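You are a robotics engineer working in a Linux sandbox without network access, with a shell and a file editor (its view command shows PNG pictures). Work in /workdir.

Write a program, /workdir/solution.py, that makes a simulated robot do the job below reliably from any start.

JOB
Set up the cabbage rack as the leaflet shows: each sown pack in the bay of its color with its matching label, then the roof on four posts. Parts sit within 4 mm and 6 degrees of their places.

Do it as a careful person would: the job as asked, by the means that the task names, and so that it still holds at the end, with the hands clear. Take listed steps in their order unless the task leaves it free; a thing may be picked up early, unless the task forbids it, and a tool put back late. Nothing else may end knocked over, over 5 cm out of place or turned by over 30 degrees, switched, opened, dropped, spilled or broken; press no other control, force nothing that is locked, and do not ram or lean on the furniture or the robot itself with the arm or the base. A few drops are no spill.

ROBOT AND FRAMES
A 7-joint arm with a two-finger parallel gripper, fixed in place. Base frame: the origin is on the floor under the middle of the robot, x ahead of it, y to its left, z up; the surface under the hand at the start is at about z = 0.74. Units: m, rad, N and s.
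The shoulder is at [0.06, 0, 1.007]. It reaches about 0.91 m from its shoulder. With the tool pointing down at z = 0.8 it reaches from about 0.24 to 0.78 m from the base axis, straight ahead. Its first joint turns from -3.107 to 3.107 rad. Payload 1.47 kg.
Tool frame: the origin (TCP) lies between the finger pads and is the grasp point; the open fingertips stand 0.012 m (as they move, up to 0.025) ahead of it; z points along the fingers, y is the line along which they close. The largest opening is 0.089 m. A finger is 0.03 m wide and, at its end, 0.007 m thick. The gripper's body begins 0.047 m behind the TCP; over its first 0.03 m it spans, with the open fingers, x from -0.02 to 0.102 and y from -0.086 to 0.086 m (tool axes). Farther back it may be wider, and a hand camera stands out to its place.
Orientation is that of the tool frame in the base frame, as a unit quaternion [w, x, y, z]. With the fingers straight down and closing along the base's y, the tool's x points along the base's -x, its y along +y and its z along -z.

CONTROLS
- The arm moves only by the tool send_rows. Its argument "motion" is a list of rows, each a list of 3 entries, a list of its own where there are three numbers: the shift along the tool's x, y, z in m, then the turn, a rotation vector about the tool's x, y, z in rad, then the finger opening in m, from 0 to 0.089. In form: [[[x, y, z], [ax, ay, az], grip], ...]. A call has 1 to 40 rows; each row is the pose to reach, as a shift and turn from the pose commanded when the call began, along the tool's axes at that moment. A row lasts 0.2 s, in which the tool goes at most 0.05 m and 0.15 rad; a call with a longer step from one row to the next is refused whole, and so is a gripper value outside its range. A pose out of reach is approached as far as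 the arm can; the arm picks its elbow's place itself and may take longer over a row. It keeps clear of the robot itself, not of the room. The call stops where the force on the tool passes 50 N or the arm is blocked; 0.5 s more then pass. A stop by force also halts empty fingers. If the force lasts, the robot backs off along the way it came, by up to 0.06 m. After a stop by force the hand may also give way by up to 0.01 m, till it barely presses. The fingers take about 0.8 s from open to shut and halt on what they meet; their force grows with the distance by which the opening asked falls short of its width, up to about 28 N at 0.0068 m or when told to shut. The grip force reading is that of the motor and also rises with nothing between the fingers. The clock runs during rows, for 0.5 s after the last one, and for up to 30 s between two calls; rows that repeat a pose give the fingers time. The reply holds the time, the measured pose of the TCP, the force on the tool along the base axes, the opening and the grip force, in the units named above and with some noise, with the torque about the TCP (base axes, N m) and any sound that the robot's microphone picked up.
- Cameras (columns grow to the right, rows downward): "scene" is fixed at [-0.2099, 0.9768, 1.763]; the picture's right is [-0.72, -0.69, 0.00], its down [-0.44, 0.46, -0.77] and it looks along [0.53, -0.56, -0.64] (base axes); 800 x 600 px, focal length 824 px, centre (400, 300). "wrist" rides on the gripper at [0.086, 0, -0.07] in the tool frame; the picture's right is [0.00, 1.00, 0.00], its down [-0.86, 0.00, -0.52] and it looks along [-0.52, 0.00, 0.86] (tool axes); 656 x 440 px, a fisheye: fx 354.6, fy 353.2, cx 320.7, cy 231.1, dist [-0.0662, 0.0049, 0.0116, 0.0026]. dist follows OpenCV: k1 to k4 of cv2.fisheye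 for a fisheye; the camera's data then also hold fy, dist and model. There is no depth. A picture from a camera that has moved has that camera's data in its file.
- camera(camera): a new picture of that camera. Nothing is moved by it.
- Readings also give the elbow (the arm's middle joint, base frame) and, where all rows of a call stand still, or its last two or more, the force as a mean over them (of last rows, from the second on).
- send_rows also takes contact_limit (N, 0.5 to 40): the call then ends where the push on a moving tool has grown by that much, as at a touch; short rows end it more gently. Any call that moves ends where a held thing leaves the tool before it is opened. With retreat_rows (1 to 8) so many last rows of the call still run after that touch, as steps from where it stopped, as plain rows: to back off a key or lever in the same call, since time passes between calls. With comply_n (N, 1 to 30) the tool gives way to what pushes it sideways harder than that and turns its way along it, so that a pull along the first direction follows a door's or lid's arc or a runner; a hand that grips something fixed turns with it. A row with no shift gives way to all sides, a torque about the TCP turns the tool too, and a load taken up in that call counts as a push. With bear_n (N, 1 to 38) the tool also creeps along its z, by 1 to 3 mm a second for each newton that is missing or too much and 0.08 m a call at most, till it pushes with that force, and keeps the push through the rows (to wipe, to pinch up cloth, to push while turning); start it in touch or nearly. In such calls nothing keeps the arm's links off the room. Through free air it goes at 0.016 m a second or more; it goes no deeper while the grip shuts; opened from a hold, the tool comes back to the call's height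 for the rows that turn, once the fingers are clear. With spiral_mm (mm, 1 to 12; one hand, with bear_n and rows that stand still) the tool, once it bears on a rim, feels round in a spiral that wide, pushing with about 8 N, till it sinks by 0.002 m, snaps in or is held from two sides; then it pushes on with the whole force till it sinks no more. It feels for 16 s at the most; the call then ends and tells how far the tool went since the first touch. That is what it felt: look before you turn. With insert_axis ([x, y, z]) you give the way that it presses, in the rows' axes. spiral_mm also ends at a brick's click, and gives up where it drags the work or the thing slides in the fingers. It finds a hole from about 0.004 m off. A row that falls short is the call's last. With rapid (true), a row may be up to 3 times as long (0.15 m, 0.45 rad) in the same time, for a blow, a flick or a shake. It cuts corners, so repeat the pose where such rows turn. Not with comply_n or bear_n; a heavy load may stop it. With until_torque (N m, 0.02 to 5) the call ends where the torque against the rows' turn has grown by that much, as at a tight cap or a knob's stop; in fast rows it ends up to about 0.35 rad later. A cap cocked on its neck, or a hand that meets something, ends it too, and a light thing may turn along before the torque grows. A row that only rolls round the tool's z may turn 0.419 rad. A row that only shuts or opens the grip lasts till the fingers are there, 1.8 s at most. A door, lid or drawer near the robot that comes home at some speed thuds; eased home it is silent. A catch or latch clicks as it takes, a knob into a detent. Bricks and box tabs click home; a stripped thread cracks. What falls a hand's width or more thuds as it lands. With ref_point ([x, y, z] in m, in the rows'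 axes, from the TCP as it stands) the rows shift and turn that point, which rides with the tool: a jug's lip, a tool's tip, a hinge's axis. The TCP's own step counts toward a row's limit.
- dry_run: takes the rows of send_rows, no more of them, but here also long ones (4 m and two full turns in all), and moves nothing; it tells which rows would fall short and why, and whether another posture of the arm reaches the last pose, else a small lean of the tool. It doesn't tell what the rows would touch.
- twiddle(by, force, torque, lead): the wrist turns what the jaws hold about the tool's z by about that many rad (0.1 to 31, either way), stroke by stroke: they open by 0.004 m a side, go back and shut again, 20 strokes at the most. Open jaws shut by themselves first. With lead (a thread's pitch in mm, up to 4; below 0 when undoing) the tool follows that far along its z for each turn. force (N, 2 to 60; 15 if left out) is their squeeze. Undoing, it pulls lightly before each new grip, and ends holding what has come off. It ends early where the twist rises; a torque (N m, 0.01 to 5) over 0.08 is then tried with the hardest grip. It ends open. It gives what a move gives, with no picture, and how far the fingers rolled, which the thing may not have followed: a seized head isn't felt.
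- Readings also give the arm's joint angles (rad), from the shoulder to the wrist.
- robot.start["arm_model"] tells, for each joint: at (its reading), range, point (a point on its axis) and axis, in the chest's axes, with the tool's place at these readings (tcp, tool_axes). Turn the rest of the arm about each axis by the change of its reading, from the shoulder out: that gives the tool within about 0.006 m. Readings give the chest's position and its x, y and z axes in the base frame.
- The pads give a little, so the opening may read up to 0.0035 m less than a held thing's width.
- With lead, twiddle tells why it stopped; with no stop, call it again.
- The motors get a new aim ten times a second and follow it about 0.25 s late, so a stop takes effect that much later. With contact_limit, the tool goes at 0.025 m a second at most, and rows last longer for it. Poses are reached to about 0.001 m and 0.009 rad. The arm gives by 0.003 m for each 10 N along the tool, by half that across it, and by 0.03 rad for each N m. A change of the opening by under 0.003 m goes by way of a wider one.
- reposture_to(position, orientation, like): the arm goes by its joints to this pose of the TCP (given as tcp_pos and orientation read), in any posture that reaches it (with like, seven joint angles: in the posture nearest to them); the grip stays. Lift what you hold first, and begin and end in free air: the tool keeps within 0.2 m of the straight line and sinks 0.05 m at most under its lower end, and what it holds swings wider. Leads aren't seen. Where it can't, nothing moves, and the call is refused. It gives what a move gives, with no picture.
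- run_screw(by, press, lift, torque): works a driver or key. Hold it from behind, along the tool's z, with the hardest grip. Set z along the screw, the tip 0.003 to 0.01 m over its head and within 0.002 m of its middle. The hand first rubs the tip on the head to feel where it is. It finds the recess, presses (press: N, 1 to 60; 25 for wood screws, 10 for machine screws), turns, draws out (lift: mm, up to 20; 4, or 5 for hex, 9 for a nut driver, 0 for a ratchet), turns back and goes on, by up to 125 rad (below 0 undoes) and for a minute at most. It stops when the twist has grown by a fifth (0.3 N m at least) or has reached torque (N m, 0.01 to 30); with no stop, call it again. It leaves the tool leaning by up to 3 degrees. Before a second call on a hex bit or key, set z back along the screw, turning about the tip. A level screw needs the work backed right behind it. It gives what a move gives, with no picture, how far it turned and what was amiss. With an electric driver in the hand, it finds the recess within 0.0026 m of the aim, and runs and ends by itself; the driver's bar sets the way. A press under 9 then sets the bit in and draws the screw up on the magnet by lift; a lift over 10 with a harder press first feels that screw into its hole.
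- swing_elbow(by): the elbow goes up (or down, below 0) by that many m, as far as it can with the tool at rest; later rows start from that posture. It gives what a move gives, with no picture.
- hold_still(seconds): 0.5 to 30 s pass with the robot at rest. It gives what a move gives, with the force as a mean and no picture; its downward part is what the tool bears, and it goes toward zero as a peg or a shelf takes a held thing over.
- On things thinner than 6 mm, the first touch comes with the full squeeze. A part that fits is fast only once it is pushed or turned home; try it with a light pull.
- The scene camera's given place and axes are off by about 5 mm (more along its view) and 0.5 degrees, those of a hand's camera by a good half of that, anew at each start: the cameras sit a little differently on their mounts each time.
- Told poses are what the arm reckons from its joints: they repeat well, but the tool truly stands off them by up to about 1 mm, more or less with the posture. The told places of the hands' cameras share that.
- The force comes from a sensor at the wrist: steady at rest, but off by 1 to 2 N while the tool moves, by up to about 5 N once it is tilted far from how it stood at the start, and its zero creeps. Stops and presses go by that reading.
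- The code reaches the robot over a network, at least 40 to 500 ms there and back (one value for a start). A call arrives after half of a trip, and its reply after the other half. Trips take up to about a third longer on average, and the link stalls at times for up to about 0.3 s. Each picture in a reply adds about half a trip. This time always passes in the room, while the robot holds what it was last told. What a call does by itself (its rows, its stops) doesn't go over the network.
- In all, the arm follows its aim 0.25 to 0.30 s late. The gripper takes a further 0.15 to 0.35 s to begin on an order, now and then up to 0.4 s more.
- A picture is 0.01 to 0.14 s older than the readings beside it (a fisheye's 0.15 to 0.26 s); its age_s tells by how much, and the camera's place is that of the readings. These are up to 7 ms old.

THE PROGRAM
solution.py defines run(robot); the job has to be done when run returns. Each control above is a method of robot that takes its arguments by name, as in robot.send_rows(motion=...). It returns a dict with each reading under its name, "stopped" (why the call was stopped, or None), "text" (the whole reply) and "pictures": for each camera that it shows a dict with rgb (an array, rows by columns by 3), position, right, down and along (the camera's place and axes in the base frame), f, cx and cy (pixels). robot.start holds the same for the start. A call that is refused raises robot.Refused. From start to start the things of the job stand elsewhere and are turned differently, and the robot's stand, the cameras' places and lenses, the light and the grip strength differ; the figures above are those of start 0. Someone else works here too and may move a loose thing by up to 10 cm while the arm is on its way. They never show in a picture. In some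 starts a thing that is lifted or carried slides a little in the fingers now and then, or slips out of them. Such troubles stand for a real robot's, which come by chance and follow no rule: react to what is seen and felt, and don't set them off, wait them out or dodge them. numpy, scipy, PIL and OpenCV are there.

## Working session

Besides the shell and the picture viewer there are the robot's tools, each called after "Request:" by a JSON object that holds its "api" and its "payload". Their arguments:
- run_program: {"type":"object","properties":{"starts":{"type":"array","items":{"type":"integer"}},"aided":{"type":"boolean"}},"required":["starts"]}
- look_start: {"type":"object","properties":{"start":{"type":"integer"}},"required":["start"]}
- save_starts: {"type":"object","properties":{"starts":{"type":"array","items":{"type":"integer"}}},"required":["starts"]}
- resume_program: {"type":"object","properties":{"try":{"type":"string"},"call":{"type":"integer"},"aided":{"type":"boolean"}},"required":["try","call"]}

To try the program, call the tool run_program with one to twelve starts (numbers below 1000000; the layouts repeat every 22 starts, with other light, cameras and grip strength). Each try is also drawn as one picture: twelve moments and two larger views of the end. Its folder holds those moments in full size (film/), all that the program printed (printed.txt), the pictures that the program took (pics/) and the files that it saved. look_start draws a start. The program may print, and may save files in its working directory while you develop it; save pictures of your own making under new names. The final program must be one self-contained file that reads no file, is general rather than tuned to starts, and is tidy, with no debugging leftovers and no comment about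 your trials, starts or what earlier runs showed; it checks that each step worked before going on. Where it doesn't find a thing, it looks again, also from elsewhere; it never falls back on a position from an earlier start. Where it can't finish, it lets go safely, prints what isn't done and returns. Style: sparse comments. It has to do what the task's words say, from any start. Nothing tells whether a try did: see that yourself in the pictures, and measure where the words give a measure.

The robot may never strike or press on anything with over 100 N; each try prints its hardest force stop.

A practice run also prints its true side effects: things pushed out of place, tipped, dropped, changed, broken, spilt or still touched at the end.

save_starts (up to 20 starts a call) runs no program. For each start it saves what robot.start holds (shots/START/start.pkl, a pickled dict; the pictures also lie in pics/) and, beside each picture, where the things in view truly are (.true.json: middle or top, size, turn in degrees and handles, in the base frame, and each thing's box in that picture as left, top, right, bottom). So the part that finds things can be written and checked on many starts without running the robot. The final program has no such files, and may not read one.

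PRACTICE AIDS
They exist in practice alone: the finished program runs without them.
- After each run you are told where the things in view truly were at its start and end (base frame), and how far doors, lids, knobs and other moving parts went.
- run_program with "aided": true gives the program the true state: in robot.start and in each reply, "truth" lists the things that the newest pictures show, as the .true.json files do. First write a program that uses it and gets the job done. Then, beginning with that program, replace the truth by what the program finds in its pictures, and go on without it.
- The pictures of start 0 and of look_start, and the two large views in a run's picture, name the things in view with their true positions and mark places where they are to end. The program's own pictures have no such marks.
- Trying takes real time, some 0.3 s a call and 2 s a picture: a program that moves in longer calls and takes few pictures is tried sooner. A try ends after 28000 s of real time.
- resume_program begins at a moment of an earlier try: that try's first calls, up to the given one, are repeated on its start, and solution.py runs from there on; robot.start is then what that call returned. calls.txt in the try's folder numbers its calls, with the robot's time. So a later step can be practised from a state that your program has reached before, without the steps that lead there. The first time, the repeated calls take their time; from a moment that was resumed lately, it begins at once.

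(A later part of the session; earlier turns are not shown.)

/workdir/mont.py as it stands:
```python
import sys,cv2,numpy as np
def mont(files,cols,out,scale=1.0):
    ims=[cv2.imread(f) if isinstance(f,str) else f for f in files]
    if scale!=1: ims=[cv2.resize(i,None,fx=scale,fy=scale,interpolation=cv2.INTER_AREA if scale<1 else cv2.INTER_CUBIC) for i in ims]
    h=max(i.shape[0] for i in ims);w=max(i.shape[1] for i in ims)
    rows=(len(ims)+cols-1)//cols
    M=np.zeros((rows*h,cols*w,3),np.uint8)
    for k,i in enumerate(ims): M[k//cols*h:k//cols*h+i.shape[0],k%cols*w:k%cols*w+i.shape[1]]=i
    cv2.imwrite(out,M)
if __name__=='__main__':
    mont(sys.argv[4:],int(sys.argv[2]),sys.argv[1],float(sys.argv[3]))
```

```bash
cd /workdir && cat src/p0_parts.py src/p1z_skin.py
```

```text
"""Sets up the cabbage rack: packs into their bays, labels into the packs, four posts, then the roof."""
import collections
import contextlib
import functools
import itertools
import time

import cv2
import numpy as np
from scipy.spatial import cKDTree
from scipy.spatial.transform import Rotation

# ---------------------------------------------------------------- geometry

TABLE = 0.74
X, Y, UP = np.eye(3)
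DEG = np.pi / 180
COLOURS = ('green', 'red', 'yellow', 'blue', 'purple')
PACKS, LABELS = [colour + ' pack' for colour in COLOURS], [colour + ' label' for colour in COLOURS]
POSTS = ['first post', 'second post', 'third post', 'fourth post']
PARTS = PACKS + LABELS + POSTS + ['roof']
STANDING = ['rack', 'roof', 'post block', 'label block'] + PACKS

# Every part has its origin in the middle of its foot; the rack's +y is its back, a pack's +y its slot end.
RACK_SIZE, BAY_PITCH, RACK_FLOOR, BLOCK_FLOOR = (0.35, 0.15, 0.04), 0.058, 0.01, 0.006
HOLES = [(-0.156, 0.052), (0.156, 0.052), (-0.156, -0.052), (0.156, -0.052)]
PACK_SIZE, CELL_PITCH, SLOT_Y, SLOT_FLOOR = (0.042, 0.124, 0.058), 0.041, 0.0432, 0.022
PACK_TAPER = 0.007
LABEL_SIZE, LABEL_BLOCK_SIZE = (0.022, 0.002, 0.1), (0.172, 0.05, 0.036)
LABEL_SEATS = (-0.064, -0.032, 0.0, 0.032, 0.064)
POST_LENGTH, POST_SHAFT, POST_RADIUS, POST_BLOCK_SIZE = 0.206, 0.185, 0.008, (0.19, 0.07, 0.04)
POST_SIZE = (2 * POST_RADIUS, 2 * POST_RADIUS, POST_LENGTH)
POST_SEATS = (-0.072, -0.024, 0.024, 0.072)
ROOF_SIZE, BAR_SIZE = (0.35, 0.138, 0.012), (0.02, 0.138, 0.034)
LEAFLET_WIDTH, LEAFLET_SLOPE = 0.42, np.array([0.0, 0.148, 0.265])
SIZES = {'rack': RACK_SIZE, 'roof': ROOF_SIZE, 'post block': POST_BLOCK_SIZE, 'label block': LABEL_BLOCK_SIZE,
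         'pack': PACK_SIZE, 'label': LABEL_SIZE, 'post': POST_SIZE}


def kind(name):
    return name if name in SIZES else name.split()[-1]


def colour_of(name):
    return name.split()[0]


def timely(items, seconds):
    """The items, for as long as so much thinking time lasts."""
    end = time.process_time() + seconds
    return itertools.takewhile(lambda _: time.process_time() < end, items)


def wrap(angle):
    return (angle + np.pi) % (2 * np.pi) - np.pi


def unit(v):
    return v / np.linalg.norm(v, axis=-1, keepdims=True)


def heading_vector(angle):
    return np.array([np.cos(angle), np.sin(angle), 0.0])


def heading_of(v):
    return np.arctan2(v[1], v[0])


def turn(vector):
    return cv2.Rodrigues(np.array(vector, float))[0]


def turn_vector(R):
    return Rotation.from_matrix(R).as_rotvec()


def turn_between(a, b):
    axis = np.cross(a, b)
    sine = np.linalg.norm(axis)
    return turn(axis / sine * np.arctan2(sine, a @ b)) if sine > 1e-9 else np.eye(3) if a @ b > 0 else turn(np.pi * X)


class Pose:
    def __init__(self, p, R=np.eye(3)):
        self.p, self.R = np.array(p, float), R

    @staticmethod
    def standing(x, y, yaw, z=TABLE):
        return Pose([x, y, z], turn(yaw * UP))

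    def __call__(self, points):
        return np.asarray(points) @ self.R.T + self.p

    def __matmul__(self, other):
        return Pose(self(other.p), self.R @ other.R)

    def local(self, points):
        return (np.asarray(points) - self.p) @ self.R

    def inverse(self):
        return Pose(-self.p @ self.R, self.R.T)

    def shifted(self, by):
        return Pose(self.p + by, self.R)

    def distance(self, other):
        return np.linalg.norm(self.p - other.p)

    def angle(self, other):
        return np.arccos(np.clip((np.trace(self.R.T @ other.R) - 1) / 2, -1, 1))

    @property
    def yaw(self):
        return heading_of(self.R[:, 0])

    @property
    def tilt(self):
        return np.arccos(np.clip(self.R[2, 2], -1, 1))


def lattice(xs, ys, zs):
    return np.array(list(itertools.product(*map(np.atleast_1d, (xs, ys, zs)))), float)


def span(lo, hi, step):
    return np.linspace(lo, hi, max(2, int(np.ceil((hi - lo) / step)) + 1))


def outline(hx, hy, z, step):
    return np.vstack([lattice(span(-hx, hx, step), (-hy, hy), z), lattice((-hx, hx), span(-hy, hy, step), z)])


def corners_of(size):
    """The low and the high corner of a box that stands on its origin."""
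    return np.array([(-size[0] / 2, -size[1] / 2, 0), (size[0] / 2, size[1] / 2, size[2])])


def box_points(size, step):
    """Points on the sides and the top of a box."""
    hx, hy, h = size[0] / 2, size[1] / 2, size[2]
    return np.vstack([outline(hx, hy, span(0, h, step), step), lattice(span(-hx, hx, step), span(-hy, hy, step), h)])


def circle(r, z, count):
    return np.array([r * heading_vector(a) + z * UP for a in np.arange(count) * 2 * np.pi / count])


def shape_of(what):
    """Points on the outside of a thing, to keep clear of."""
    if what == 'leaflet':
        return np.vstack([lattice(span(-0.215, 0.215, 0.01), *(k * LEAFLET_SLOPE[1:])) for k in span(0, 1, 0.03)])
    if what == 'post':
        return np.vstack([circle(POST_RADIUS if z <= POST_SHAFT else 0.005, z, 8) for z in span(0, POST_LENGTH, 0.005)])
    size = SIZES[what]
    points = box_points(size, 0.005 if what in ('pack', 'label') else 0.008)
    if what == 'pack':
        points = np.vstack([points, points[points[:, 2] == size[2]] * (1, 1, 0)])
        points[:, :2] *= 1 - 2 * PACK_TAPER * (1 - points[:, 2:] / size[2]) / size[:2]
    return np.vstack([points, box_points(BAR_SIZE, 0.008)]) if what == 'roof' else points


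SHAPES = {what: shape_of(what) for what in [*SIZES, 'leaflet']}

# The ways that a part can lie, as its upward direction; the later a group, the more regrasps it takes.
SLOPE = PACK_TAPER / PACK_SIZE[2] * UP
RESTS = {'pack': [[UP], [unit(Y + SLOPE), unit(SLOPE - Y)], [unit(X + SLOPE), unit(SLOPE - X), -UP]],
         'label': [[Y, -Y], [X, -X]], 'post': [list(circle(1, 0, 24))], 'roof': [[UP]]}
HIGHEST_REST = {'pack': 0.065, 'label': 0.002, 'post': 0.008, 'roof': 0.03}


def centre_of(name):
    return SIZES[kind(name)][2] / 2 * UP


def on_bench(name, pose):
    return pose.shifted((TABLE - pose(SHAPES[kind(name)])[:, 2].min()) * UP)


def laid(name, pose, up):
    """A pose turned the least way that brings the part's direction `up` upward."""
    R = turn_between(pose.R @ up, UP) @ pose.R
    return Pose(pose(centre_of(name)) - R @ centre_of(name), R)


def fingertip(gap):
    return np.interp(gap, [0.03, 0.05, 0.07, 0.089], [0.025, 0.023, 0.019, 0.012])


@functools.lru_cache
def hand_boxes(gap):
    """The gripper as boxes (low and high corner) in the tool frame; the first eight are the fingers."""
    g, t = gap / 2, fingertip(gap)
    boxes = []
    for wide, inner, outer, back, front in ((0.016, g, g + 0.007, t - 0.017, t), (0.016, g, g + 0.0115, t - 0.037, t - 0.017),
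                                            (0.018, g, g + 0.018, t - 0.052, t - 0.037),
                                            (0.018, g, min(0.086, g + 0.046), -0.055, t - 0.052)):
        boxes += [[(-wide, inner, back), (wide, outer, front)], [(-wide, -outer, back), (wide, -inner, front)]]
    boxes += [[(-0.021, -0.086, -0.08), (0.021, 0.086, -0.047)], [(0.065, -0.025, -0.11), (0.105, 0.025, -0.047)],
              [(0.0, -0.02, -0.16), (0.09, 0.02, -0.09)], [(-0.04, -0.06, -0.17), (0.04, 0.06, -0.08)],
              [(-0.05, -0.05, -0.3), (0.05, 0.05, -0.17)]]
    return np.array(boxes)


def box_corners(box):
    return lattice(*box.T)



# ---------------------------------------------------------------- parts in any pose

RANDOM = np.random.default_rng(0)


def facets_of(what):
    """A part's faces, each as four corners that go round anticlockwise as seen from outside."""
    def ring(hx, hy, z, y=0.0):
        return np.array([(-hx, y - hy, z), (hx, y - hy, z), (hx, y + hy, z), (-hx, y + hy, z)])

    def walls(low, high):
        return [np.array([low[k - 1], low[k], high[k], high[k - 1]]) for k in range(len(low))]

    def solid(low, high):
        return walls(low, high) + [high, low[::-1]]

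    hx, hy, h = np.array(SIZES[what]) * (0.5, 0.5, 1)
    if what == 'pack':
        cells = [solid(ring(hx - PACK_TAPER, hx - PACK_TAPER, 0, y), ring(hx, hx, h, y)) for y in CELL_PITCH * np.arange(-1, 2)]
        return [cell[k] for cell in cells for k in (0, 2, 4, 5)] + [cells[0][1], cells[2][3]]
    if what == 'label':
        return walls(ring(0.004, hy, 0), ring(hx, hy, 0.012)) + solid(ring(hx, hy, 0.012), ring(hx, hy, h))[:5]
    if what == 'post':
        return walls(circle(hx, 0, 12), circle(hx, POST_SHAFT, 12)) + walls(circle(0.005, POST_SHAFT, 6), circle(0.004, h, 6))
    return solid(ring(hx, hy, 0), ring(hx, hy, h)) + solid(ring(BAR_SIZE[0] / 2, hy, h), ring(BAR_SIZE[0] / 2, hy, BAR_SIZE[2]))[:5]


def painted(name, points, areas):
    """Which points of a part are of which material; the first is the one that it is best known by."""
    x, y, z = points.T
    top, colour = unit(areas)[:, 2] > 0.9, colour_of(name)
    if kind(name) == 'pack':
        soil = top & (abs(x) < 0.0185) & (abs(y - CELL_PITCH * np.round(y / CELL_PITCH)) < 0.0185)
        slot = soil & (abs(y - SLOT_Y) < 0.0062)
        return {colour: ~soil | slot, 'soil': soil & ~slot}
    if kind(name) == 'label':
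        patch = (abs(x) < 0.009) & (z > 0.041) & (z < 0.093)
        return {colour: ~patch, colour + ' patch': patch}
    if kind(name) == 'post':
        return {'post': z > -1}
    panel = top & (abs(x) < 0.135) & (abs(y) < 0.057) & (z < 0.02)
    return {'panel': panel & (abs(x) > 0.01), 'timber': ~panel}


def cell_of(points):
    return tuple(np.clip(points[..., k] / 0.005 + 250, 0, 499).astype(int) for k in (0, 1))


def relief_of(points, ground):
    """A height map of things, which is below 0 well outside the outline `ground`."""
    relief = np.full((500, 500), -1, np.float32)
    hull = np.int32(cell_of(ground)[::-1]).transpose(1, 2, 0)
    cv2.polylines(cv2.fillConvexPoly(relief, hull, 0), [hull], True, 0, 70)
    np.maximum.at(relief, cell_of(points), points[:, 2])
    return cv2.dilate(relief, np.ones((5, 5)))


class Skin:
    """Points spread over a part, to judge many poses at once; a pose is here the place of `pivot` and a rotation."""

    def __init__(self, name, count, pivot):
        facets = facets_of(kind(name))
        sizes = np.array([np.linalg.norm(np.cross(c - a, d - b)) for a, b, c, d in facets])
        points, areas = [], []
        for (a, b, c, d), n in zip(facets, np.ceil(count * sizes / sizes.sum()).astype(int)):
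            u, v = (np.arange(n)[:, None] + 0.5) / n, (np.arange(n)[:, None] + len(points)) * 0.618034 % 1
            if np.linalg.norm(b - a) < np.linalg.norm(d - a):
                u, v = v, u
            warp = a - b + c - d
            points.append(a + u * (b - a) + v * (d - a) + u * v * warp)
            areas.append(np.cross(b - a + v * warp, d - a + u * warp) / n)
        points, areas = np.vstack(points), np.vstack(areas)
        self.pivot, self.corners = pivot, np.unique(np.vstack(facets), axis=0) - pivot
        self.patches = [(material, points[rows] - pivot, areas[rows]) for material, rows in painted(name, points, areas).items()]

    def pose(self, p, R):
        return Pose(p - R @ self.pivot, R)

    def start(self, *poses):
        return np.array([pose(self.pivot) for pose in poses]), np.array([pose.R for pose in poses])

    def lowest(self, p, R):
        return p[:, 2] + (R[:, 2] @ self.corners.T).min(axis=1)

    def afloat(self, p, R, relief):
        """By how much each pose stays over all that is on a height map."""
        at = p[:, None] + np.vstack([self.corners, self.patches[0][1][::4]]) @ R.transpose(0, 2, 1)
        return (at[..., 2] - relief[cell_of(at)]).min(axis=1)

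    def judge(self, views, p, R):
        """For each pose, in pixels: the evidence for it, the most that there could be, and that with nothing in the way."""
        sums = np.zeros((3, len(p)))
        for view, (rank, (material, points, areas)) in itertools.product(views, enumerate(self.patches, 1)):
            eye = np.einsum('nc,ncd->nd', view.camera.p - p, R)
            facing = eye @ areas.T - (points * areas).sum(axis=1)
            n, k = np.nonzero(facing > 0)
            at = (p[:, None] + points @ R.transpose(0, 2, 1))[n, k]
            distance, uv = np.linalg.norm(at - view.camera.p, axis=1), view.project(at)
            pixels = facing[n, k] * view.focal[0] ** 2 / distance ** 3
            depth, worth = sample(view.expected, uv).T[[0, rank]]
            seen = pixels * sample(view.clear, uv) * (distance < depth + 0.012)
            shown = sample(view.material(material), uv) - EVEN
            for row, values in zip(sums, (seen * np.minimum(shown, shown * worth), seen * worth * (1 - EVEN), pixels * (1 - EVEN))):
                row += np.bincount(n, values, len(p))
        return sums

    def likeness(self, views, pose):
        """Near 1 if the pictures show the part there, below 0 if they show that it is not."""
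        evidence, most, whole = self.judge(views, *self.start(pose))[:, 0]
        return evidence / max(most, 0.35 * whole, 1.0)


def climb(merit, p, R, spread, rounds, axes=np.eye(3), lever=np.zeros(3), brood=24):
    """Improves each of some poses by ever smaller random steps, which turn about points along `lever`; gives them best first."""
    best = merit(p, R)
    for k in range(rounds):
        size = (len(p) * brood, 6)
        steps = RANDOM.normal(size=size) * spread * (RANDOM.random(size) < 0.6) * 0.15 ** (k / rounds + 0.5 * RANDOM.random((size[0], 1)))
        old_p, old_R = np.repeat(p, brood, axis=0), np.repeat(R, brood, axis=0)
        tried_R = Rotation.from_rotvec(steps[:, 3:] @ axes.T).as_matrix() @ old_R
        tried_p = old_p + steps[:, :3] @ axes.T + (old_R - tried_R) @ lever * RANDOM.uniform(-1, 1, (size[0], 1))
        merits = merit(tried_p, tried_R)
        rows = merits.reshape(-1, brood).argmax(axis=1) + brood * np.arange(len(p))
        better = merits[rows] > best
        p[better], R[better], best[better] = tried_p[rows][better], tried_R[rows][better], merits[rows][better]
    order = np.argsort(-best)
    return p[order], R[order], best[order]


ANY_WAY, LEVEL_WAY = np.array([1, 1, 1, 25, 25, 25]), np.array([1, 1, 0, 0, 0, 20])


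def find_anyhow(name, views, centre, within, relief, guesses):
    """The pose, lying or leaning as it may, in which the pictures best show a part near `centre`."""
    coarse, fine = Skin(name, 160, centre_of(name)), Skin(name, 900, centre_of(name))
    count, size = 9000 * min(len(views), 2), np.array(SIZES[kind(name)])
    places = RANDOM.uniform(-1, 1, (80000, 3)) * (within, within, 0.06) + (*centre[:2], TABLE + 0.06)
    places = places[relief[cell_of(places)] >= 0]
    marks = [sample(v.material(coarse.patches[0][0]) * v.clear * v.expected[..., 1], v.project(places)) for v in views]
    places = places[RANDOM.choice(len(places), count, p=(weights := np.mean(marks, axis=0, dtype=float) ** 3 + 1e-9) / weights.sum())]
    rests = np.array([turn_between(up, UP) for group in RESTS[kind(name)] for up in group])
    R = Rotation.from_rotvec(np.outer(RANDOM.uniform(-np.pi, np.pi, count), UP)).as_matrix() @ RANDOM.choice(rests, count)
    R[6000:] = Rotation.from_quat(RANDOM.normal(size=(count - 6000, 4))).as_matrix()
    p = places - np.einsum('ncd,nd->nc', R, RANDOM.choice(coarse.patches[0][1], count))
    p[:, 2] += np.where(np.arange(count) < 3000, 1, coarse.lowest(p, R) < TABLE) * (TABLE - coarse.lowest(p, R))

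    def merit(skin):
        def of(p, R):
            evidence, _, whole = skin.judge(views, p, R)
            height = skin.lowest(p, R) - TABLE
            unsupported = np.minimum(p[:, 2] - TABLE - HIGHEST_REST[kind(name)], skin.afloat(p, R, relief)) - 0.003
            return evidence - whole * (np.maximum(0.3 * height, -20 * height - 0.03) + 20 * np.maximum(unsupported, 0))
        return of

    best = np.argsort(-np.concatenate(list(map(merit(coarse), np.split(p, 18), np.split(R, 18)))))[:120]
    p, R = (np.vstack([drawn[best], guessed]) for drawn, guessed in zip((p, R), coarse.start(*guesses)))
    improve = functools.partial(climb, lever=0.5 * size * (size == size.max()))
    p, R, _ = improve(merit(coarse), p, R, 0.02 * ANY_WAY, 8, brood=8)
    p, R, _ = improve(merit(coarse), p[:30], R[:30], 0.015 * ANY_WAY, 12)
    flipped = [R[:2] @ turn(np.pi * axis) for axis in np.eye(3)]
    p, R, merits = improve(merit(fine), np.vstack([p[:4]] + 3 * [p[:2]]), np.vstack([R[:4]] + flipped), 0.006 * ANY_WAY, 10)
    p, R, merits = improve(merit(fine), p[:2], R[:2], 0.003 * ANY_WAY, 20)
    pose = fine.pose(p[0], R[0])
    flat = laid(name, pose, max(sum(RESTS[kind(name)], []), key=lambda up: up @ pose.R[2]))
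    for start, way in ((on_bench(name, flat), LEVEL_WAY), (flat, LEVEL_WAY + np.eye(6)[2])):
        p, R, level = climb(merit(fine), *fine.start(start, start), 0.004 * way, 12)
        if level[0] > merits[0] - 0.04 * abs(merits[0]):
            pose = fine.pose(p[0], R[0])
            break
    return pose, fine.likeness(views, pose)


def find_leaflet(view, rack):
    """The leaflet's pose behind the rack, by its foot and its sides being lighter than what is beside them."""
    sides = [lattice((-LEAFLET_WIDTH / 2, LEAFLET_WIDTH / 2), *(k * LEAFLET_SLOPE[1:])) for k in span(0.03, 0.4, 0.04)]
    rim = np.vstack([lattice(span(-0.2, 0.2, 0.02), 0, 0), *sides])
    inward = np.where(rim[:, 2:] > 0, -np.sign(rim[:, :1]) * X, unit(LEAFLET_SLOPE))

    def merit(p, R):
        light = [sample(view.value, view.project(p[:, None] + (rim + by * inward) @ R.transpose(0, 2, 1))) + 0.01
                 for by in (0.004, 0.008, -0.005, -0.012)]
        return np.clip(np.log(np.minimum(*light[:2]) / np.maximum(*light[2:])), -0.05, 0.15).mean(axis=1)

    p = rack(RANDOM.uniform((-0.25, 0.08, 0), (0.25, 0.3, 0), (15000, 3)))
    R = Rotation.from_rotvec(np.outer(rack.yaw + RANDOM.uniform(-0.4, 0.4, len(p)), UP)).as_matrix()
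    best = np.argsort(-merit(p, R))[:40]
    p, R, _ = climb(merit, p[best], R[best], np.array([0.08, 0.01, 0, 0, 0, 0.04]), 20, rack.R)
    return Pose(p[0], R[0])


def find_near(name, views, pose, spread, axes=np.eye(3), pivot=None):
    """The pose near a given one in which the pictures best show a part."""
    skin = Skin(name, 900, centre_of(name) if pivot is None else pivot)
    p0, R0 = skin.start(pose)
    scale = 0.004 * skin.judge(views, p0, R0)[1, 0]

    def merit(p, R):
        strays = np.c_[(p - p0) @ axes, Rotation.from_matrix(R @ R0[0].T).as_rotvec() @ axes] / (spread + 1e-3 * spread.max())
        return skin.judge(views, p, R)[0] - scale * (strays ** 2).sum(axis=1)

    p, R, _ = climb(merit, *skin.start(*6 * [pose]), 1.5 * spread, 8, axes)
    p, R, _ = climb(merit, p[:2], R[:2], 0.4 * spread, 14, axes)
    pose = skin.pose(p[0], R[0])
    return pose, skin.likeness(views, pose)


def label_end(view, name, pose, grip):
    """How far beyond its expected end a label reaches that is seen edge on and held at the point `grip`."""
    eye, normal = view.camera.p, pose.R[:, 1]
    outward = unit(np.cross(pose.p - eye, normal))
    outward *= np.sign((pose.p - grip) @ outward)
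    end = max(pose(np.vstack(facets_of('label'))), key=lambda corner: unit(corner - eye) @ outward)
    ticks = span(-0.025, 0.025, 0.0005)
    uv = view.project(end + ticks[:, None, None] * outward + span(-0.006, 0.006, 0.0005)[:, None] * normal)
    shown, clear = sample(view.material(colour_of(name)), uv), sample(view.clear, uv).min(axis=1)
    return ticks[np.argmax(np.cumsum((shown[:, 6:-6].max(axis=1) - 0.3) * (1 - shown[:, [0, -1]].max(axis=1)) * clear))]
```

```bash
cd /workdir && ls runs/032 runs/032/* | head -40; cat summ.sh; cat lg.py; cat off.py
```

```text
#!/bin/bash
# short summary of runs: ./summ.sh 012
for d in /workdir/runs/$1_start*; do echo "== $(basename $d)"; grep -E "${2:-CRASH|LOST|STOP|SETBACK|SOUND|tight|searched|cpu|reposture}" $d/notes.txt | cut -c1-${3:-260}; done
import pickle,cv2,numpy as np,sys
from mont import mont
def load(run):
    s,L=pickle.load(open(f'/workdir/runs/{run}/log.pkl','rb')); return s,L
def pic(L,n,cam='wrist'):
    p=L[n-1][2]['pictures'][cam]; return {**p,'rgb':cv2.imdecode(p['rgb'],1)}
def truth(L,n):
    T={}
    for c in L[:n]:
        t=c[2].get('truth')
        if t:
            t=t if isinstance(t,list) else t['things']
            for name in {x['name'] for x in t}: T[name]=[x for x in t if x['name']==name]
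    return T
if __name__=='__main__':
    s,L=load(sys.argv[1]); n0=int(open(f'/workdir/runs/{sys.argv[1]}/states.txt').read(10).split()[0])
    ns=[int(a)-n0 for a in sys.argv[2:] if a[0]!='x']; sc=[float(a[1:]) for a in sys.argv[2:] if a[0]=='x']
    fs=[]
    for i,n in enumerate(ns):
        p=L[n-1][2]['pictures']; k=list(p)[0]; cv2.imwrite(f'/workdir/tmp/_{i}.png',pic(L,n,k)['rgb'][...,::-1]); fs.append(f'/workdir/tmp/_{i}.png')
    import subprocess; subprocess.run(['python3','/workdir/mont.py','/workdir/tmp/a.png',str(2 if len(fs)<5 and not sc else 3),str(sc[0] if sc else 1.0 if len(fs)<5 else .66),*fs])
# offline helpers: the dev build's names, and views from a run's log
import sys; sys.path.insert(0,'/workdir')
exec(''.join(open('/workdir/src/'+f).read() for f in sorted(__import__('os').listdir('/workdir/src')) if f[0]=='p'))
exec(open('/workdir/src/dev.py').read())
import lg
def hand_of(r):
    q=r['orientation']; return Pose(r['tcp_pos'],Rotation.from_quat([*q[1:],q[0]]).as_matrix())
class Run:
    def __init__(s,name,n0=0):
        s.start,s.L=lg.load(name); s.n0=n0
        s.states=[(int(l.split(' ',1)[0]),l.split(' ',1)[1]) for l in open(f'/workdir/runs/{name}/states.txt').read().split('\n')]
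        s.n0=s.states[0][0]
    def reading(s,n): return next(c[2] for c in s.L[:n-s.n0][::-1] if 'tcp_pos' in c[2])
    def job(s,n):
        j=Job.__new__(Job); j.arm=Arm.__new__(Arm); a,b=eval([t for k,t in s.states if k<=n][-1]); j.__dict__.update(a); j.arm.__dict__.update(b)
        j.arm.read(s.reading(n)); _TRUTH[:]=sum(lg.truth(s.L,n-s.n0).values(),[]); return j
    def view(s,n):
        j=s.job(max(n,s.states[1][0]) if len(s.states)>1 and s.n0==0 else n); r=s.reading(n); return View(lg.pic(s.L,n-s.n0),j.grey,j.fix,hand_of(r),r['finger_gap'])
def draw(view,model,pose,out='/workdir/tmp/a.png',k=2):
    im=cv2.resize(np.clip(view.image*150,0,255).astype(np.uint8)[...,::-1],None,fx=k,fy=k)
    pts,n,at,found=find_edges(view,model,pose,0.001); uv=view.project(pose(pts)); good=found&(abs((uv*n).sum(1)-at)<1)
    for p,g in zip(uv,good): cv2.circle(im,tuple(np.round((p+.5)*k-.5).astype(int).tolist()),1,(0,255,0) if g else (0,0,255),-1)
    if out: cv2.imwrite(out,im)
    return im
def show(views,name,pose,out='/workdir/tmp/a.png',k=2,half=130):
    ims=[]
    for v in views:
        im=np.clip(v.image*150,0,255).astype(np.uint8)[...,::-1].copy(); im[v.clear<.5]//=2
        c=v.project(pose(centre_of(name))); M=np.array([[k,0,half*k-c[0]*k],[0,k,half*k-c[1]*k]])
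        im=cv2.warpAffine(im,M,(2*half*k,2*half*k))
        F=facets_of(kind(name))
        if kind(name)=='label': F=F+[np.array([(-.009,s*.001,.041),(.009,s*.001,.041),(.009,s*.001,.093),(-.009,s*.001,.093)])[::-s] for s in (-1,1)]
        for f in F:
            if (v.camera.p-pose(f[0]))@pose.R@np.cross(f[2]-f[0],f[3]-f[1])>0:
                pts=np.vstack([np.linspace(f[i-1],f[i],6) for i in range(4)]); uv=v.project(pose(pts))@M[:,:2].T+M[:,2]
                cv2.polylines(im,[np.round(uv).astype(np.int32)],True,(255,0,255),1)
        ims.append(im)
    if out: cv2.imwrite(out,np.hstack(ims))
    return np.hstack(ims)ls: cannot access 'runs/032': No such file or directory
ls: cannot access 'runs/032/*': No such file or directory
```

```bash
cd /workdir && cat src/p1_vision.py
```

```text
# ---------------------------------------------------------------- pictures

# Tones are log(R/G), log(B/G) in a picture whose bench top has been made grey.
TONES = {'green': (-0.68, -0.43), 'red': (0.8, 0.02), 'yellow': (0.13, -0.98), 'blue': (-0.5, 0.63), 'purple': (0.34, 0.72)}
FAINTEST = {'green': 0.25, 'red': 0.42, 'yellow': 0.48, 'blue': 0.3, 'purple': 0.25}
EVEN = 0.4


def ramp(x, zero, one):
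    return np.clip((x - zero) / (one - zero), 0, 1)


def bench_grey(rgb):
    """The commonest near-neutral colour of a picture of the bench."""
    px = cv2.blur(rgb.astype(np.float32), (5, 5))[::3, ::3].reshape(-1, 3) + 1
    a, b = np.log(px[:, 0] / px[:, 1]), np.log(px[:, 2] / px[:, 1])
    ok = (px[:, 1] > 70) & (px[:, 1] < 215) & (abs(a - 0.07) < 0.2) & (abs(b + 0.07) < 0.2)
    counts, edges_a, edges_b = np.histogram2d(a[ok], b[ok], 60, [[-0.2, 0.4], [-0.4, 0.2]])
    i, j = np.unravel_index(cv2.GaussianBlur(counts, (0, 0), 1.5).argmax(), counts.shape)
    return np.median(px[ok & (abs(a - edges_a[i] - 0.005) < 0.03) & (abs(b - edges_b[j] - 0.005) < 0.03)], axis=0)


def sample(image, uv):
    flat = np.clip(uv, -9, 9999).reshape(-1, 2).astype(np.float32)
    count = len(flat)
    grid = np.resize(flat, (count // 1000 + 1, 1000, 2))
    values = cv2.remap(image, grid, None, cv2.INTER_LINEAR, borderValue=0)
    return values.reshape(-1, *image.shape[2:])[:count].reshape(uv.shape[:-1] + image.shape[2:])


class View:
    """One picture with its camera; `fix` corrects the camera's place on its mount."""

    def __init__(self, picture, grey, fix, hand, gap):
        u, _, vt = np.linalg.svd(np.array([picture['right'], picture['down'], picture['along']]).T)
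        self.told = Pose(picture['position'], u @ vt)
        self.focal = np.array([picture['f'], picture.get('fy', picture['f'])])
        self.middle = np.array([picture['cx'], picture['cy']])
        self.dist = picture.get('dist')
        self.correct(fix)
        image = (picture['rgb'].astype(np.float32) + 4) / (grey + 4).astype(np.float32)
        soft = cv2.GaussianBlur(image, (0, 0), 0.7)
        self.a, self.b = np.log(soft[..., 0] / soft[..., 1]), np.log(soft[..., 2] / soft[..., 1])
        value = soft.max(axis=2)
        bench = value[(np.hypot(self.a, self.b) < 0.05) & (value > 0.65) & (value < 1.28)]
        exposure = np.float32(np.median(bench) if bench.size > 5000 else 1)
        self.image, self.value = image / exposure, value / exposure
        self.maps = {}
        self.clear = np.ones(value.shape, np.float32)
        self.expected = np.ones((*value.shape, 3), np.float32) * np.float32([9, 1, 1])
        rows, columns = np.indices(value.shape)
        self.clear[np.hypot(columns - self.middle[0], rows - self.middle[1]) > 0.98 * self.focal[0]] = 0
        for box in hand_boxes(gap)[:None if self.dist is None else 8]:
            self.cover(hand(box_corners(box)))

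    def correct(self, fix):
        self.camera = self.told @ Pose(fix[:3], turn(fix[3:]))

    def cover(self, points):
        hull = cv2.convexHull(np.round(self.project(points)).astype(np.int32))
        cv2.fillConvexPoly(self.clear, hull, 0)
        cv2.polylines(self.clear, [hull], True, 0, 7)

    def expect(self, things):
        """Paints the known things: how far they are, and what it proves to see there each of a sought part's two materials."""
        points = np.vstack([points for points, _ in things])
        worth = np.vstack([np.tile(w, (len(points), 1)) for points, w in things]).tolist()
        distance, uv = np.linalg.norm(points - self.camera.p, axis=1), np.round(self.project(points)).astype(int)
        self.expected[:] = 9, 1, 1
        for k in np.argsort(-distance):
            if 0 <= uv[k, 0] < self.clear.shape[1] and 0 <= uv[k, 1] < self.clear.shape[0]:
                cv2.circle(self.expected, uv[k].tolist(), int(0.006 * self.focal[0] / distance[k] + 1), (distance[k], *worth[k]), -1)

    def project(self, points):
        q = self.camera.local(points)
        if self.dist is None:
            scale = 1 / np.maximum(q[..., 2], 1e-3)
        else:
            r = np.hypot(q[..., 0], q[..., 1]) + 1e-12
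            t = np.minimum(np.arctan2(r, q[..., 2]), 1.5)
            scale = t * np.polyval([*self.dist[::-1], 1], t * t) / r
        return q[..., :2] * scale[..., None] * self.focal + self.middle

    def sees(self, points, solids=()):
        seen = sample(self.clear, self.project(points)) > 0.99
        for pose, size in solids:
            eye = pose.local(self.camera.p)
            ray = pose.local(points) - eye + 1e-12
            low, high = (corners_of(size)[:, None] - eye) / ray
            enter, leave = np.minimum(low, high).max(axis=1), np.maximum(low, high).min(axis=1)
            seen &= (enter > leave) | ((1 - enter) * np.linalg.norm(ray, axis=1) < 0.002)
        return seen

    def near_tone(self, a, b, radius):
        return ramp(np.hypot(self.a - a, self.b - b), 1.25 * radius, 0.75 * radius)

    def material(self, name):
        """How much each pixel looks like a material, 0 to 1."""
        if name not in self.maps:
            self.maps[name] = np.uint8(255 * self.classify(name))
        return self.maps[name] * np.float32(1 / 255)

    def classify(self, name):
        if name in TONES:
            a, b = TONES[name]
            along, across = (self.a * a + self.b * b) / (a * a + b * b), (self.a * b - self.b * a) / (a * a + b * b)
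            return (ramp(along, FAINTEST[name], FAINTEST[name] + 0.2) * ramp(abs(across) - 0.25 * along, 0.2, 0.1)
                    * ramp(self.value, 0.2, 0.3))
        if name.endswith(' rim'):
            return cv2.dilate(self.material(name[:-4]), np.ones((3, 3)))
        if name.endswith(' patch'):
            frame = self.material(name[:-6])
            framed = cv2.morphologyEx(frame, cv2.MORPH_CLOSE, np.ones((29, 29))) * self.near_tone(-0.04, 0.06, 0.17) * ramp(self.value, 0.55, 0.7)
            return np.maximum(cv2.morphologyEx(np.maximum(self.material('white'), framed), cv2.MORPH_CLOSE, np.ones((5, 5))), EVEN) * (1 - frame)
        value = self.value
        return {'vivid': lambda: np.max([self.material(c) for c in COLOURS], axis=0),
                'wood': lambda: self.near_tone(0.15, -0.29, 0.15) * ramp(value, 0.75, 0.95),
                'post': lambda: np.maximum(self.near_tone(0.28, -0.28, 0.11) * ramp(value, 1.2, 1.0),
                                           self.near_tone(0.215, -0.185, 0.06) * ramp(value, 1.15, 1.0) * ramp(value, 0.35, 0.45)),
                'timber': lambda: self.near_tone(0.2, -0.3, 0.18),
                'soil': lambda: self.near_tone(0.26, -0.09, 0.22) * ramp(value, 0.85, 0.65),
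                'dark': lambda: ramp(value, 0.95, 0.75),
                'panel': lambda: self.near_tone(-0.08, 0.12, 0.11) * ramp(value, 0.95, 0.8),
                'bench': lambda: self.near_tone(0, 0, 0.12) * ramp(value, 0.35, 0.5),
                'white': lambda: self.near_tone(0, 0, 0.13) * ramp(value, 1.12, 1.26)}[name]()

    def share(self, name, points, solids=()):
        """The mean of a material over those of the points that are in sight, or nan."""
        seen = self.sees(points, solids)
        return sample(self.material(name), self.project(points[seen])).mean() if seen.mean() > 0.3 else np.nan


# ---------------------------------------------------------------- models

BRIGHT, WARM, DARKER = np.ones(3) / 3, np.array([1.0, 0.0, -1.0]), np.array([0.0, -0.5, -0.5])
HIDDEN, SHOWN, ALWAYS = 1, -1, 0


class Model:
    """A part's looks: probes (weight, material, points) to find it by, and edges to measure it by."""

    def __init__(self, symmetric=False, step=0.004, thickness=0.0):
        self.period, self.step, self.thickness = np.pi if symmetric else 2 * np.pi, step, thickness
        self.probes, self.edges, self.solids, self.rods = [], np.zeros((0, 13)), [], []

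    def include(self, part, pose, weight):
        self.probes += [(weight * w, material, np.round(pose(points), 3)) for w, material, points in part.probes if w >= 1]
        self.edge(pose(part.edges[:, :3]), part.edges[:, 3:6] @ pose.R.T, part.edges[:, 6:9] @ pose.R.T, part.edges[:, 9:12], part.edges[:, 12:])

    def edges_from(self, eye):
        """The edges, on the near side of a flat part, and the outlines of the rods (foot, levels, radius, if the foot shows)."""
        seen = Model()
        seen.edges = self.edges + np.sign(eye[1]) * self.thickness / 2 * np.eye(13)[1]
        for foot, low, high, r, whole in self.rods:
            towards, beside = heading_of(eye - foot), np.arccos(min(1.0, r / np.hypot(*(eye - foot)[:2])))
            for side in (-beside, beside):
                out = heading_vector(towards + side)
                seen.edge(foot + r * out + np.outer(span(low, high, 0.005), UP), UP, out, DARKER, ALWAYS)
            if whole:
                out = np.array([heading_vector(towards + a) for a in beside * np.linspace(-0.75, 0.75, 11)])
                seen.edge(foot + r * out + 0.002 * UP, np.cross(UP, out), unit(out - UP), DARKER, ALWAYS)
        return seen.edges

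    def solids_at(self, pose):
        return [(pose @ place, size) for place, size in self.solids]

    def probe(self, weight, material, *points):
        self.probes.append((weight, material, np.vstack(points)))

    def edge(self, points, along, outward, contrast, when):
        """An edge over which `contrast` falls; it counts `when` the face beside it is hidden or shown."""
        columns = [np.broadcast_to(c, points.shape) for c in (points, along, outward, contrast)]
        self.edges = np.vstack([self.edges, np.hstack(columns + [np.broadcast_to(when, (len(points), 1))])])

    def rectangle(self, x, y, z, hx, hy, contrast, when, step, hollow=False, corner=0.003):
        for sign in (-1, 1):
            out = -sign if hollow else sign
            if hx > corner:
                self.edge(lattice(span(x - hx + corner, x + hx - corner, step), y + sign * hy, z), (1, 0, 0), (0, out, 0), contrast, when)
            if hy > corner:
                self.edge(lattice(x + sign * hx, span(y - hy + corner, y + hy - corner, step), z), (0, 1, 0), (out, 0, 0), contrast, when)

    def hole(self, x, y, z, radius, count=20):
        out = circle(1, 0, count)
        self.edge(radius * out + (x, y, z), np.cross(UP, out), -out, BRIGHT, ALWAYS)

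    def block(self, size, step):
        self.rectangle(0, 0, size[2], size[0] / 2, size[1] / 2, WARM, HIDDEN, step)
        self.rectangle(0, 0, 0, size[0] / 2, size[1] / 2, WARM, SHOWN, 2 * step)


def rack_model(filled, posts):
    model, top = Model(), RACK_SIZE[2]
    bays = BAY_PITCH * np.arange(-2, 3)
    model.probe(1, 'wood', lattice((-0.168, -0.143, 0.143, 0.168), (-0.03, 0, 0.03), top), lattice(span(-0.16, 0.16, 0.04), 0.068, top))
    model.probe(1, 'vivid', lattice(np.add.outer(bays, (-0.017, 0, 0.017)).ravel(), -0.068, top))
    empty = [x for k, x in enumerate(bays) if k not in filled]
    for x in empty:
        model.probe(0.2, 'dark', lattice((x - 0.012, x + 0.012), (-0.045, 0, 0.025), top))
        model.rectangle(x, 0, top, 0.0195, 0.0605, BRIGHT, HIDDEN, 0.014, hollow=True)
    model.probe(0.5, 'bench', outline(0.195, 0.095, top / 2, 0.06))
    model.rectangle(0, 0, top, 0.175, 0.075, WARM, HIDDEN, 0.012)
    for k, (x, y) in enumerate(HOLES):
        if k not in posts:
            model.hole(x, y, top, 0.0082)
    return model


def roof_model():
    model, top = Model(symmetric=True), ROOF_SIZE[2]
    model.probe(1.5, 'panel', lattice((-0.125, -0.08, -0.035, 0.035, 0.08, 0.125), (-0.048, 0, 0.048), top))
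    model.probe(1, 'wood', lattice((-0.168, -0.142, 0.142, 0.168), (-0.03, 0, 0.03), top),
                lattice((-0.12, -0.06, 0.06, 0.12), (-0.063, 0.063), top), lattice(0, span(-0.05, 0.05, 0.03), BAR_SIZE[2]))
    model.rectangle(0, 0, top, 0.175, 0.069, WARM, HIDDEN, 0.014)
    model.rectangle(0, 0, top, 0.135, 0.057, WARM, HIDDEN, 0.014, hollow=True)
    model.rectangle(0, 0, top - 0.001, 0.135, 0.057, WARM, SHOWN, 0.028, hollow=True)
    for x, y in HOLES:
        model.hole(x, y, top, 0.006, 16)
    return model


def paint_of(colour):
    rgb = np.exp([TONES[colour][0], 0, TONES[colour][1]])
    return 1.25 * rgb / rgb.max()


def pack_model(colour):
    model, top = Model(step=0.003), PACK_SIZE[2]
    cells = CELL_PITCH * np.arange(-1, 2)
    model.probe(1, colour + ' rim', outline(0.02, 0.061, top, 0.014), lattice((-0.01, 0.01), (-0.0205, 0.0205), top))
    model.probe(1, 'soil', lattice((-0.011, 0, 0.011), np.r_[np.add.outer(cells[:2], (-0.011, 0, 0.011)).ravel(), 0.03], top))
    model.probe(-0.5, colour, lattice((-0.01, 0.01), np.add.outer(cells[:2], (-0.01, 0, 0.01)).ravel(), top))
    model.probe(0.4, colour + ' rim', lattice((-0.01, 0, 0.01), (0.039, 0.048), top))
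    rgb = paint_of(colour)
    on_soil, on_grey = 0.7 * unit(rgb - (0.48, 0.37, 0.34)), unit(rgb - rgb.mean())
    for y in cells:
        model.rectangle(0, y, top, 0.0185, 0.0185, on_soil, HIDDEN, 0.004, hollow=True, corner=0.005)
    model.rectangle(0, 0, top, 0.021, 0.062, on_grey, HIDDEN, 0.006, corner=0.005)
    model.rectangle(0, SLOT_Y, top, 0.017, 0.0062, on_soil, HIDDEN, 0.003, corner=0.007)
    model.rectangle(0, SLOT_Y, top, 0.014, 0.0035, on_soil, HIDDEN, 0.003, hollow=True, corner=0.004)
    return model


def label_model(colour):
    """The outline of a label and of its white patch."""
    model, rgb = Model(thickness=LABEL_SIZE[1]), paint_of(colour)
    on_grey, on_paint = unit(rgb - rgb.mean()), unit(1.4 - rgb)
    for sign in (-1, 1):
        model.edge(lattice(sign * 0.011, 0, span(0.014, 0.096, 0.003)), UP, sign * X, on_grey, ALWAYS)
        model.edge(lattice(sign * 0.009, 0, span(0.043, 0.091, 0.003)), UP, sign * X, on_paint, ALWAYS)
        model.edge(lattice(span(-0.007, 0.007, 0.001), 0, 0.067 + sign * 0.026), X, sign * UP, on_paint, ALWAYS)
        slant = unit(np.array([sign * 0.007, 0, 0.012]))
        model.edge(sign * 0.004 * X + np.outer(span(0.002, 0.012, 0.001), slant), slant, sign * np.cross(Y, slant), on_grey, ALWAYS)
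    return model


def post_block_model(seats):
    model, top = Model(), POST_BLOCK_SIZE[2]
    model.probe(1, 'timber', outline(0.089, 0.029, top, 0.025))
    model.probe(1, 'bench', outline(0.11, 0.052, top / 2, 0.03))
    model.probe(-0.5, 'timber', outline(0.103, 0.043, top, 0.03))
    if len(seats):
        model.probe(len(seats) / 4, 'post', lattice([POST_SEATS[k] for k in seats], 0, (0.08, 0.12, 0.16)))
    model.block(POST_BLOCK_SIZE, 0.006)
    for k in seats:
        model.rods.append((np.array([POST_SEATS[k], 0, 0]), top + 0.003, top + 0.05, POST_RADIUS, False))
        model.solids.append((Pose([POST_SEATS[k], 0, top + 0.001]), (0.0125, 0.0125, POST_LENGTH - top)))
    for k in set(range(4)) - set(seats):
        model.hole(POST_SEATS[k], 0, top, 0.0082, 12)
    return model


def label_block_model():
    model, top = Model(symmetric=True, step=0.003), LABEL_BLOCK_SIZE[2]
    model.probe(1, 'wood', outline(0.081, 0.02, top, 0.02))
    model.probe(1, 'bench', outline(0.1, 0.04, top / 2, 0.025))
    model.probe(-0.5, 'timber', outline(0.093, 0.032, top, 0.025))
    model.block(LABEL_BLOCK_SIZE, 0.005)
    model.solids = [(Pose([x, 0, BLOCK_FLOOR]), (0.024, 0.008, 0.102)) for x in LABEL_SEATS]
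    return model


def post_model():
    model = Model()
    model.rods.append((np.zeros(3), 0.005, POST_SHAFT - 0.005, POST_RADIUS, True))
    model.probe(1, 'post', lattice(0, 0, span(0.03, 0.17, 0.01)))
    return model


def agreement(view, model, pose):
    """The score of `search` for one pose, over the probes that are in sight."""
    solids = model.solids_at(pose)
    shares = [(weight, view.share(material, pose(points), () if material == 'post' else solids)) for weight, material, points in model.probes]
    shares = [(weight, share) for weight, share in shares if not np.isnan(share)]
    return sum(w * s for w, s in shares) / max(1.5, sum(max(w, 0) for w, _ in shares))


def search(view, model, centre, radius, yaws=None, height=TABLE, taken=()):
    """The level pose near `centre` that agrees best with the model's probes, and its score of at most 1."""
    step = model.step
    yaws = np.arange(0, model.period, 5 * DEG) if yaws is None else yaws
    half = int(radius / step)
    rim = int(max(np.hypot(*points[:, :2].T).max() for _, _, points in model.probes) / step) + 2
    ticks = step * np.arange(-half - rim, half + rim + 1)
    plane = np.dstack(np.meshgrid(centre[0] + ticks, centre[1] + ticks, [0.0], indexing='ij')).reshape(len(ticks), -1, 3)
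    total = sum(max(weight, 0) for weight, _, _ in model.probes)
    layers = []
    for weight, material, points in model.probes:
        for z in np.unique(points[:, 2]):
            uv = view.project(plane + (height + z) * UP)
            clear = sample(view.clear, uv) * np.float32(weight / total / len(points))
            layers.append((np.dstack([sample(view.material(material), uv) * clear, np.maximum(clear, 0)]), points[points[:, 2] == z]))
    barred = np.zeros((2 * half + 1,) * 2, np.float32)
    for pose, size in taken:
        inside = abs(pose.local(plane[rim:-rim, rim:-rim])[..., :2]) < np.array(size[:2]) / 2 + 0.01
        barred[inside.all(axis=2)] = -9
    best, side = (-np.inf, None), 2 * half + 1
    for yaw in yaws:
        sums, R = np.zeros((side, side, 2), np.float32), turn(yaw * UP)
        for layer, points in layers:
            for i, j in np.round(points @ R[:2].T / step).astype(int) + rim:
                sums += layer[i:i + side, j:j + side]
        score = barred + sums[..., 0] / (0.4 + 0.6 * sums[..., 1])
        i, j = np.unravel_index(score.argmax(), score.shape)
        if score[i, j] > best[0]:
            best = score[i, j], Pose.standing(*plane[i + rim, j + rim, :2], yaw, height)
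    return best[1], best[0]


def find_edges(view, model, pose, reach):
    """Where the picture shows each edge point in sight: the point, image normal, place along that, and if found."""
    edges = model.edges_from(pose.local(view.camera.p))
    points, outward = pose(edges[:, :3]), edges[:, 6:9] @ pose.R.T
    sight = view.camera.p - points
    distance = np.linalg.norm(sight, axis=1)
    facing = (outward * sight).sum(axis=1) / distance
    uv = view.project(points)
    along = unit(view.project(points + 1e-4 * edges[:, 3:6] @ pose.R.T) - uv + 1e-12)
    normal = along[:, ::-1] * (1, -1)
    normal *= np.sign(((view.project(points + 1e-4 * outward) - uv) * normal).sum(axis=1))[:, None]
    in_sight = np.min([sample(view.clear, uv + k * normal) for k in (-3, 0, 3)], axis=0) > 0.99
    rows = np.flatnonzero(in_sight & view.sees(points, model.solids_at(pose)) & (edges[:, 12] * (facing - 0.08) <= 0))
    if len(rows) == 0:
        return np.zeros((0, 3)), np.zeros((0, 2)), np.zeros(0), np.zeros(0, bool)
    uv, along, normal = uv[rows], along[rows], normal[rows]
    width = np.maximum(2.0, reach * view.focal[0] / distance[rows])[:, None]
    offsets = np.arange(-np.ceil(width.max()) - 2, np.ceil(width.max()) + 2.1, 0.5)
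    line = uv[:, None] + offsets[:, None] * normal[:, None]
    colours = np.mean([sample(view.image, line + k * along[:, None]) for k in (-1, 0, 1)], axis=0)
    profile = np.einsum('nkc,nc->nk', colours, edges[rows, 9:12])
    fall = -cv2.filter2D(profile, -1, np.array([[-0.15, -0.35, -0.3, 0, 0.3, 0.35, 0.15]]))
    peak = (fall >= np.roll(fall, 1, axis=1)) & (fall > np.roll(fall, -1, axis=1)) & (abs(offsets) <= width)
    k = np.clip(np.argmax(peak * fall * (1 - 0.5 * (offsets / width) ** 2), axis=1), 1, len(offsets) - 2)
    before, at, after = (fall[np.arange(len(rows)), k + d] for d in (-1, 0, 1))
    offset = offsets[k] + 0.25 * (after - before) / np.maximum(2 * at - before - after, 1e-6)
    return edges[rows, :3], normal, (uv * normal).sum(axis=1) + offset, peak[np.arange(len(rows)), k] & (at > 0.04)


ON_BENCH = np.array([0.02, 0.02, 1e-5, 1e-5, 1e-5, 0.2])
LOOSE = np.array([0.01, 0.01, 0.01, 0.1, 0.1, 0.1])
MOUNT = np.array([0.003, 0.003, 0.003, 0.006, 0.006, 0.006])


def fit(views, model, start, freedom=ON_BENCH, reach=0.006, pivot=np.zeros(3), fix=None):
    """Moves a pose till the model's edges lie on the pictures'; gives it and the share of edges that do.

    `freedom` is the doubt in shift and turn along the part's own axes. A `fix` is improved in place."""
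    doubt = freedom if fix is None else np.r_[freedom, MOUNT]
    x = np.zeros(6) if fix is None else np.r_[np.zeros(6), fix]

    def place(x):
        if fix is not None:
            for view in views:
                view.correct(x[6:])
        R = turn(x[3:6])
        return start @ Pose(x[:3] + pivot - R @ pivot, R)

    def misses(x, matches):
        pose = place(x)
        return np.concatenate([((view.project(pose(points)) * normal).sum(axis=1) - at)[found]
                               for view, (points, normal, at, found) in zip(views, matches)])

    for width in (reach, reach, reach / 2, reach / 3, 0.001, 0.001):
        pose = place(x)
        matches = [find_edges(view, model, pose, width) for view in views]
        miss = misses(x, matches)
        if len(miss) < 12:
            return start, 0.0
        slope = np.array([(misses(x + 1e-5 * e, matches) - miss) / 1e-5 for e in np.eye(len(x))]).T
        change = np.zeros(len(x))
        for _ in range(6):
            left = miss + slope @ change
            weight = 1 / (1 + (left / max(0.4, 1.2 * np.median(abs(left)))) ** 2) ** 2
            change = -np.linalg.solve(slope.T * weight @ slope + np.diag(doubt ** -2.0), slope.T * weight @ miss + x / doubt ** 2)
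        x = x + change
    miss = misses(x, matches)
    if fix is not None:
        fix[:] = x[6:]
    slack = max(1.0, 0.0005 * views[0].focal[0] / np.linalg.norm(views[0].camera.p - start(pivot + 0.04 * UP)))
    return place(x), (abs(miss) < slack).sum() / max(40, sum(len(m[0]) for m in matches))
```

```bash
cd /workdir && ls runs | tail -12; tail -45 runs/032_start89*/notes.txt | cut -c1-200 | head -5;  grep -n -A26 "STEP prepare roof" runs/032_start89*/notes.txt | tail -14 | cut -c1-180; for d in runs/03[012]_start*; do grep -A8 "STEP pick \['roof" $d/notes.txt | grep -E "measure rack|lowered|held roof" | head -3 | cut -c1-150; done | grep "measure rack"
```

```text
032_start88
032_start89
032_start90
032_start91
032_start92
032_start93
032_start94
032_start95
032_start96
032_start97
032_start98
032_start99
480 1025s    hunt roof 0.995 [0.655 0.169 0.998] [-0.957 -0.264 0.118] T[47.6 -2.7 36.5 y48.0 t4]!tilt83
486 1033s    hunted roof 0.997 [0.594 0.174 0.979] [-0.883 0.379 -0.277] T[-26.3 -13.0 13.4 y-81.4 t4]!tilt106
486 1033s STEP pick ['roof']
486 1033s    nudge roof [0.686 0.145 1.01] [13.8 -0 0] False [-0.045 0 0]
489 1042s    confirm roof 0.163 [-0.308 -2.96 0] T[-26.6 -16.0 13.4 y-81.3 t4]!tilt106
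252-416 894s    seated second post 0.0782 [-0.291 0.686 -1.99] 0.292 True T[1.7 0.1 -2.0 y-1.2 t0]
253-416 894s    seated second post 0.772 [1.63 0.873 0.491] 1.77 True T[2.0 -1.8 0.5 y-2.7 t0]!tilt2
254-416 894s    seated third post 0.769 [-1.53 -2.35 0.6] 1.02 True T[2.9 4.2 0.6 y-1.3 t0]
255-416 894s    seated fourth post 0.818 [1.74 0.282 0.934] 2.68 True T[0.8 1.0 0.9 y-1.2 t0]!tilt3
256-416 894s STEP pick ['roof']
257-416 894s    plan roof 0 0.004 [-0 -0 39.5] [-3.57 0 -0] 0.02 False
258-419 901s    measure roof 0 0.903 1 [-0.225 -0.345 -0.0006] -0.0282 T[0.4 0.1 -0.0 y0.4 t0]
259-422 905s    measure roof 0 0.833 1 [-0.0002 -0.315 0.0005] 0.0325 T[0.4 -0.2 0.0 y0.4 t0]
260-423 908s    gripped roof 0.02 [-0.2 0.2 0.4] [0.276 0.424 0.2]
261-424 910s STEP carry
262-426 914s    held roof 0.898 0.98 [-0.805 0.0767 0.155] [-0.0099 -0.103 0.227] T[0.9 1.5 0.5 y-0.3 t0]
263-426 914s    measure rack 0 0.567 0.364 [-1.06 -0.759 0] 0.962 T[2.1 0.5 0.0 y0.4 t0]
264-426 914s    searched rack 0.205 [-24 -4 -0.0007]
265-428 917s    measure rack 1 0 0.206 [28 28 -0.0007] 12 T[31.2 29.3 0.0 y11.4 t0]
378 695s    measure rack 0 0.922 0.603 [0.143 0.556 0] 0.00815 T[-1.4 -0.8 0.0 y0.4 t0]
443 918s    measure rack 0 0.75 0.676 [0.541 -0.779 0] 0.259 T[0.1 -0.4 0.0 y0.2 t0]
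426 914s    measure rack 0 0.567 0.364 [-1.06 -0.759 0] 0.962 T[2.1 0.5 0.0 y0.4 t0]
517 1095s    measure rack 0 0.121 0.161 [-0.85 -1.27 0] 1.37 T[2.3 0.0 0.0 y0.8 t0]
371 867s    measure rack 0 0.676 0.41 [0.335 -0.2 0] -0.16 T[-2.0 -0.9 0.0 y-0.4 t0]
454 980s    measure rack 0 0.726 0.485 [-0.125 -0.527 0] -0.137 T[-0.1 -1.2 0.0 y0.3 t0]
365 693s    measure rack 0 0.857 0.539 [-0.232 -0.17 0] 0.033 T[0.0 0.3 0.0 y-0.4 t0]
395 728s    measure rack 0 0.673 0.703 [-0.47 -0.216 0] 0.0166 T[-0.1 -1.1 0.0 y-0.2 t0]
```

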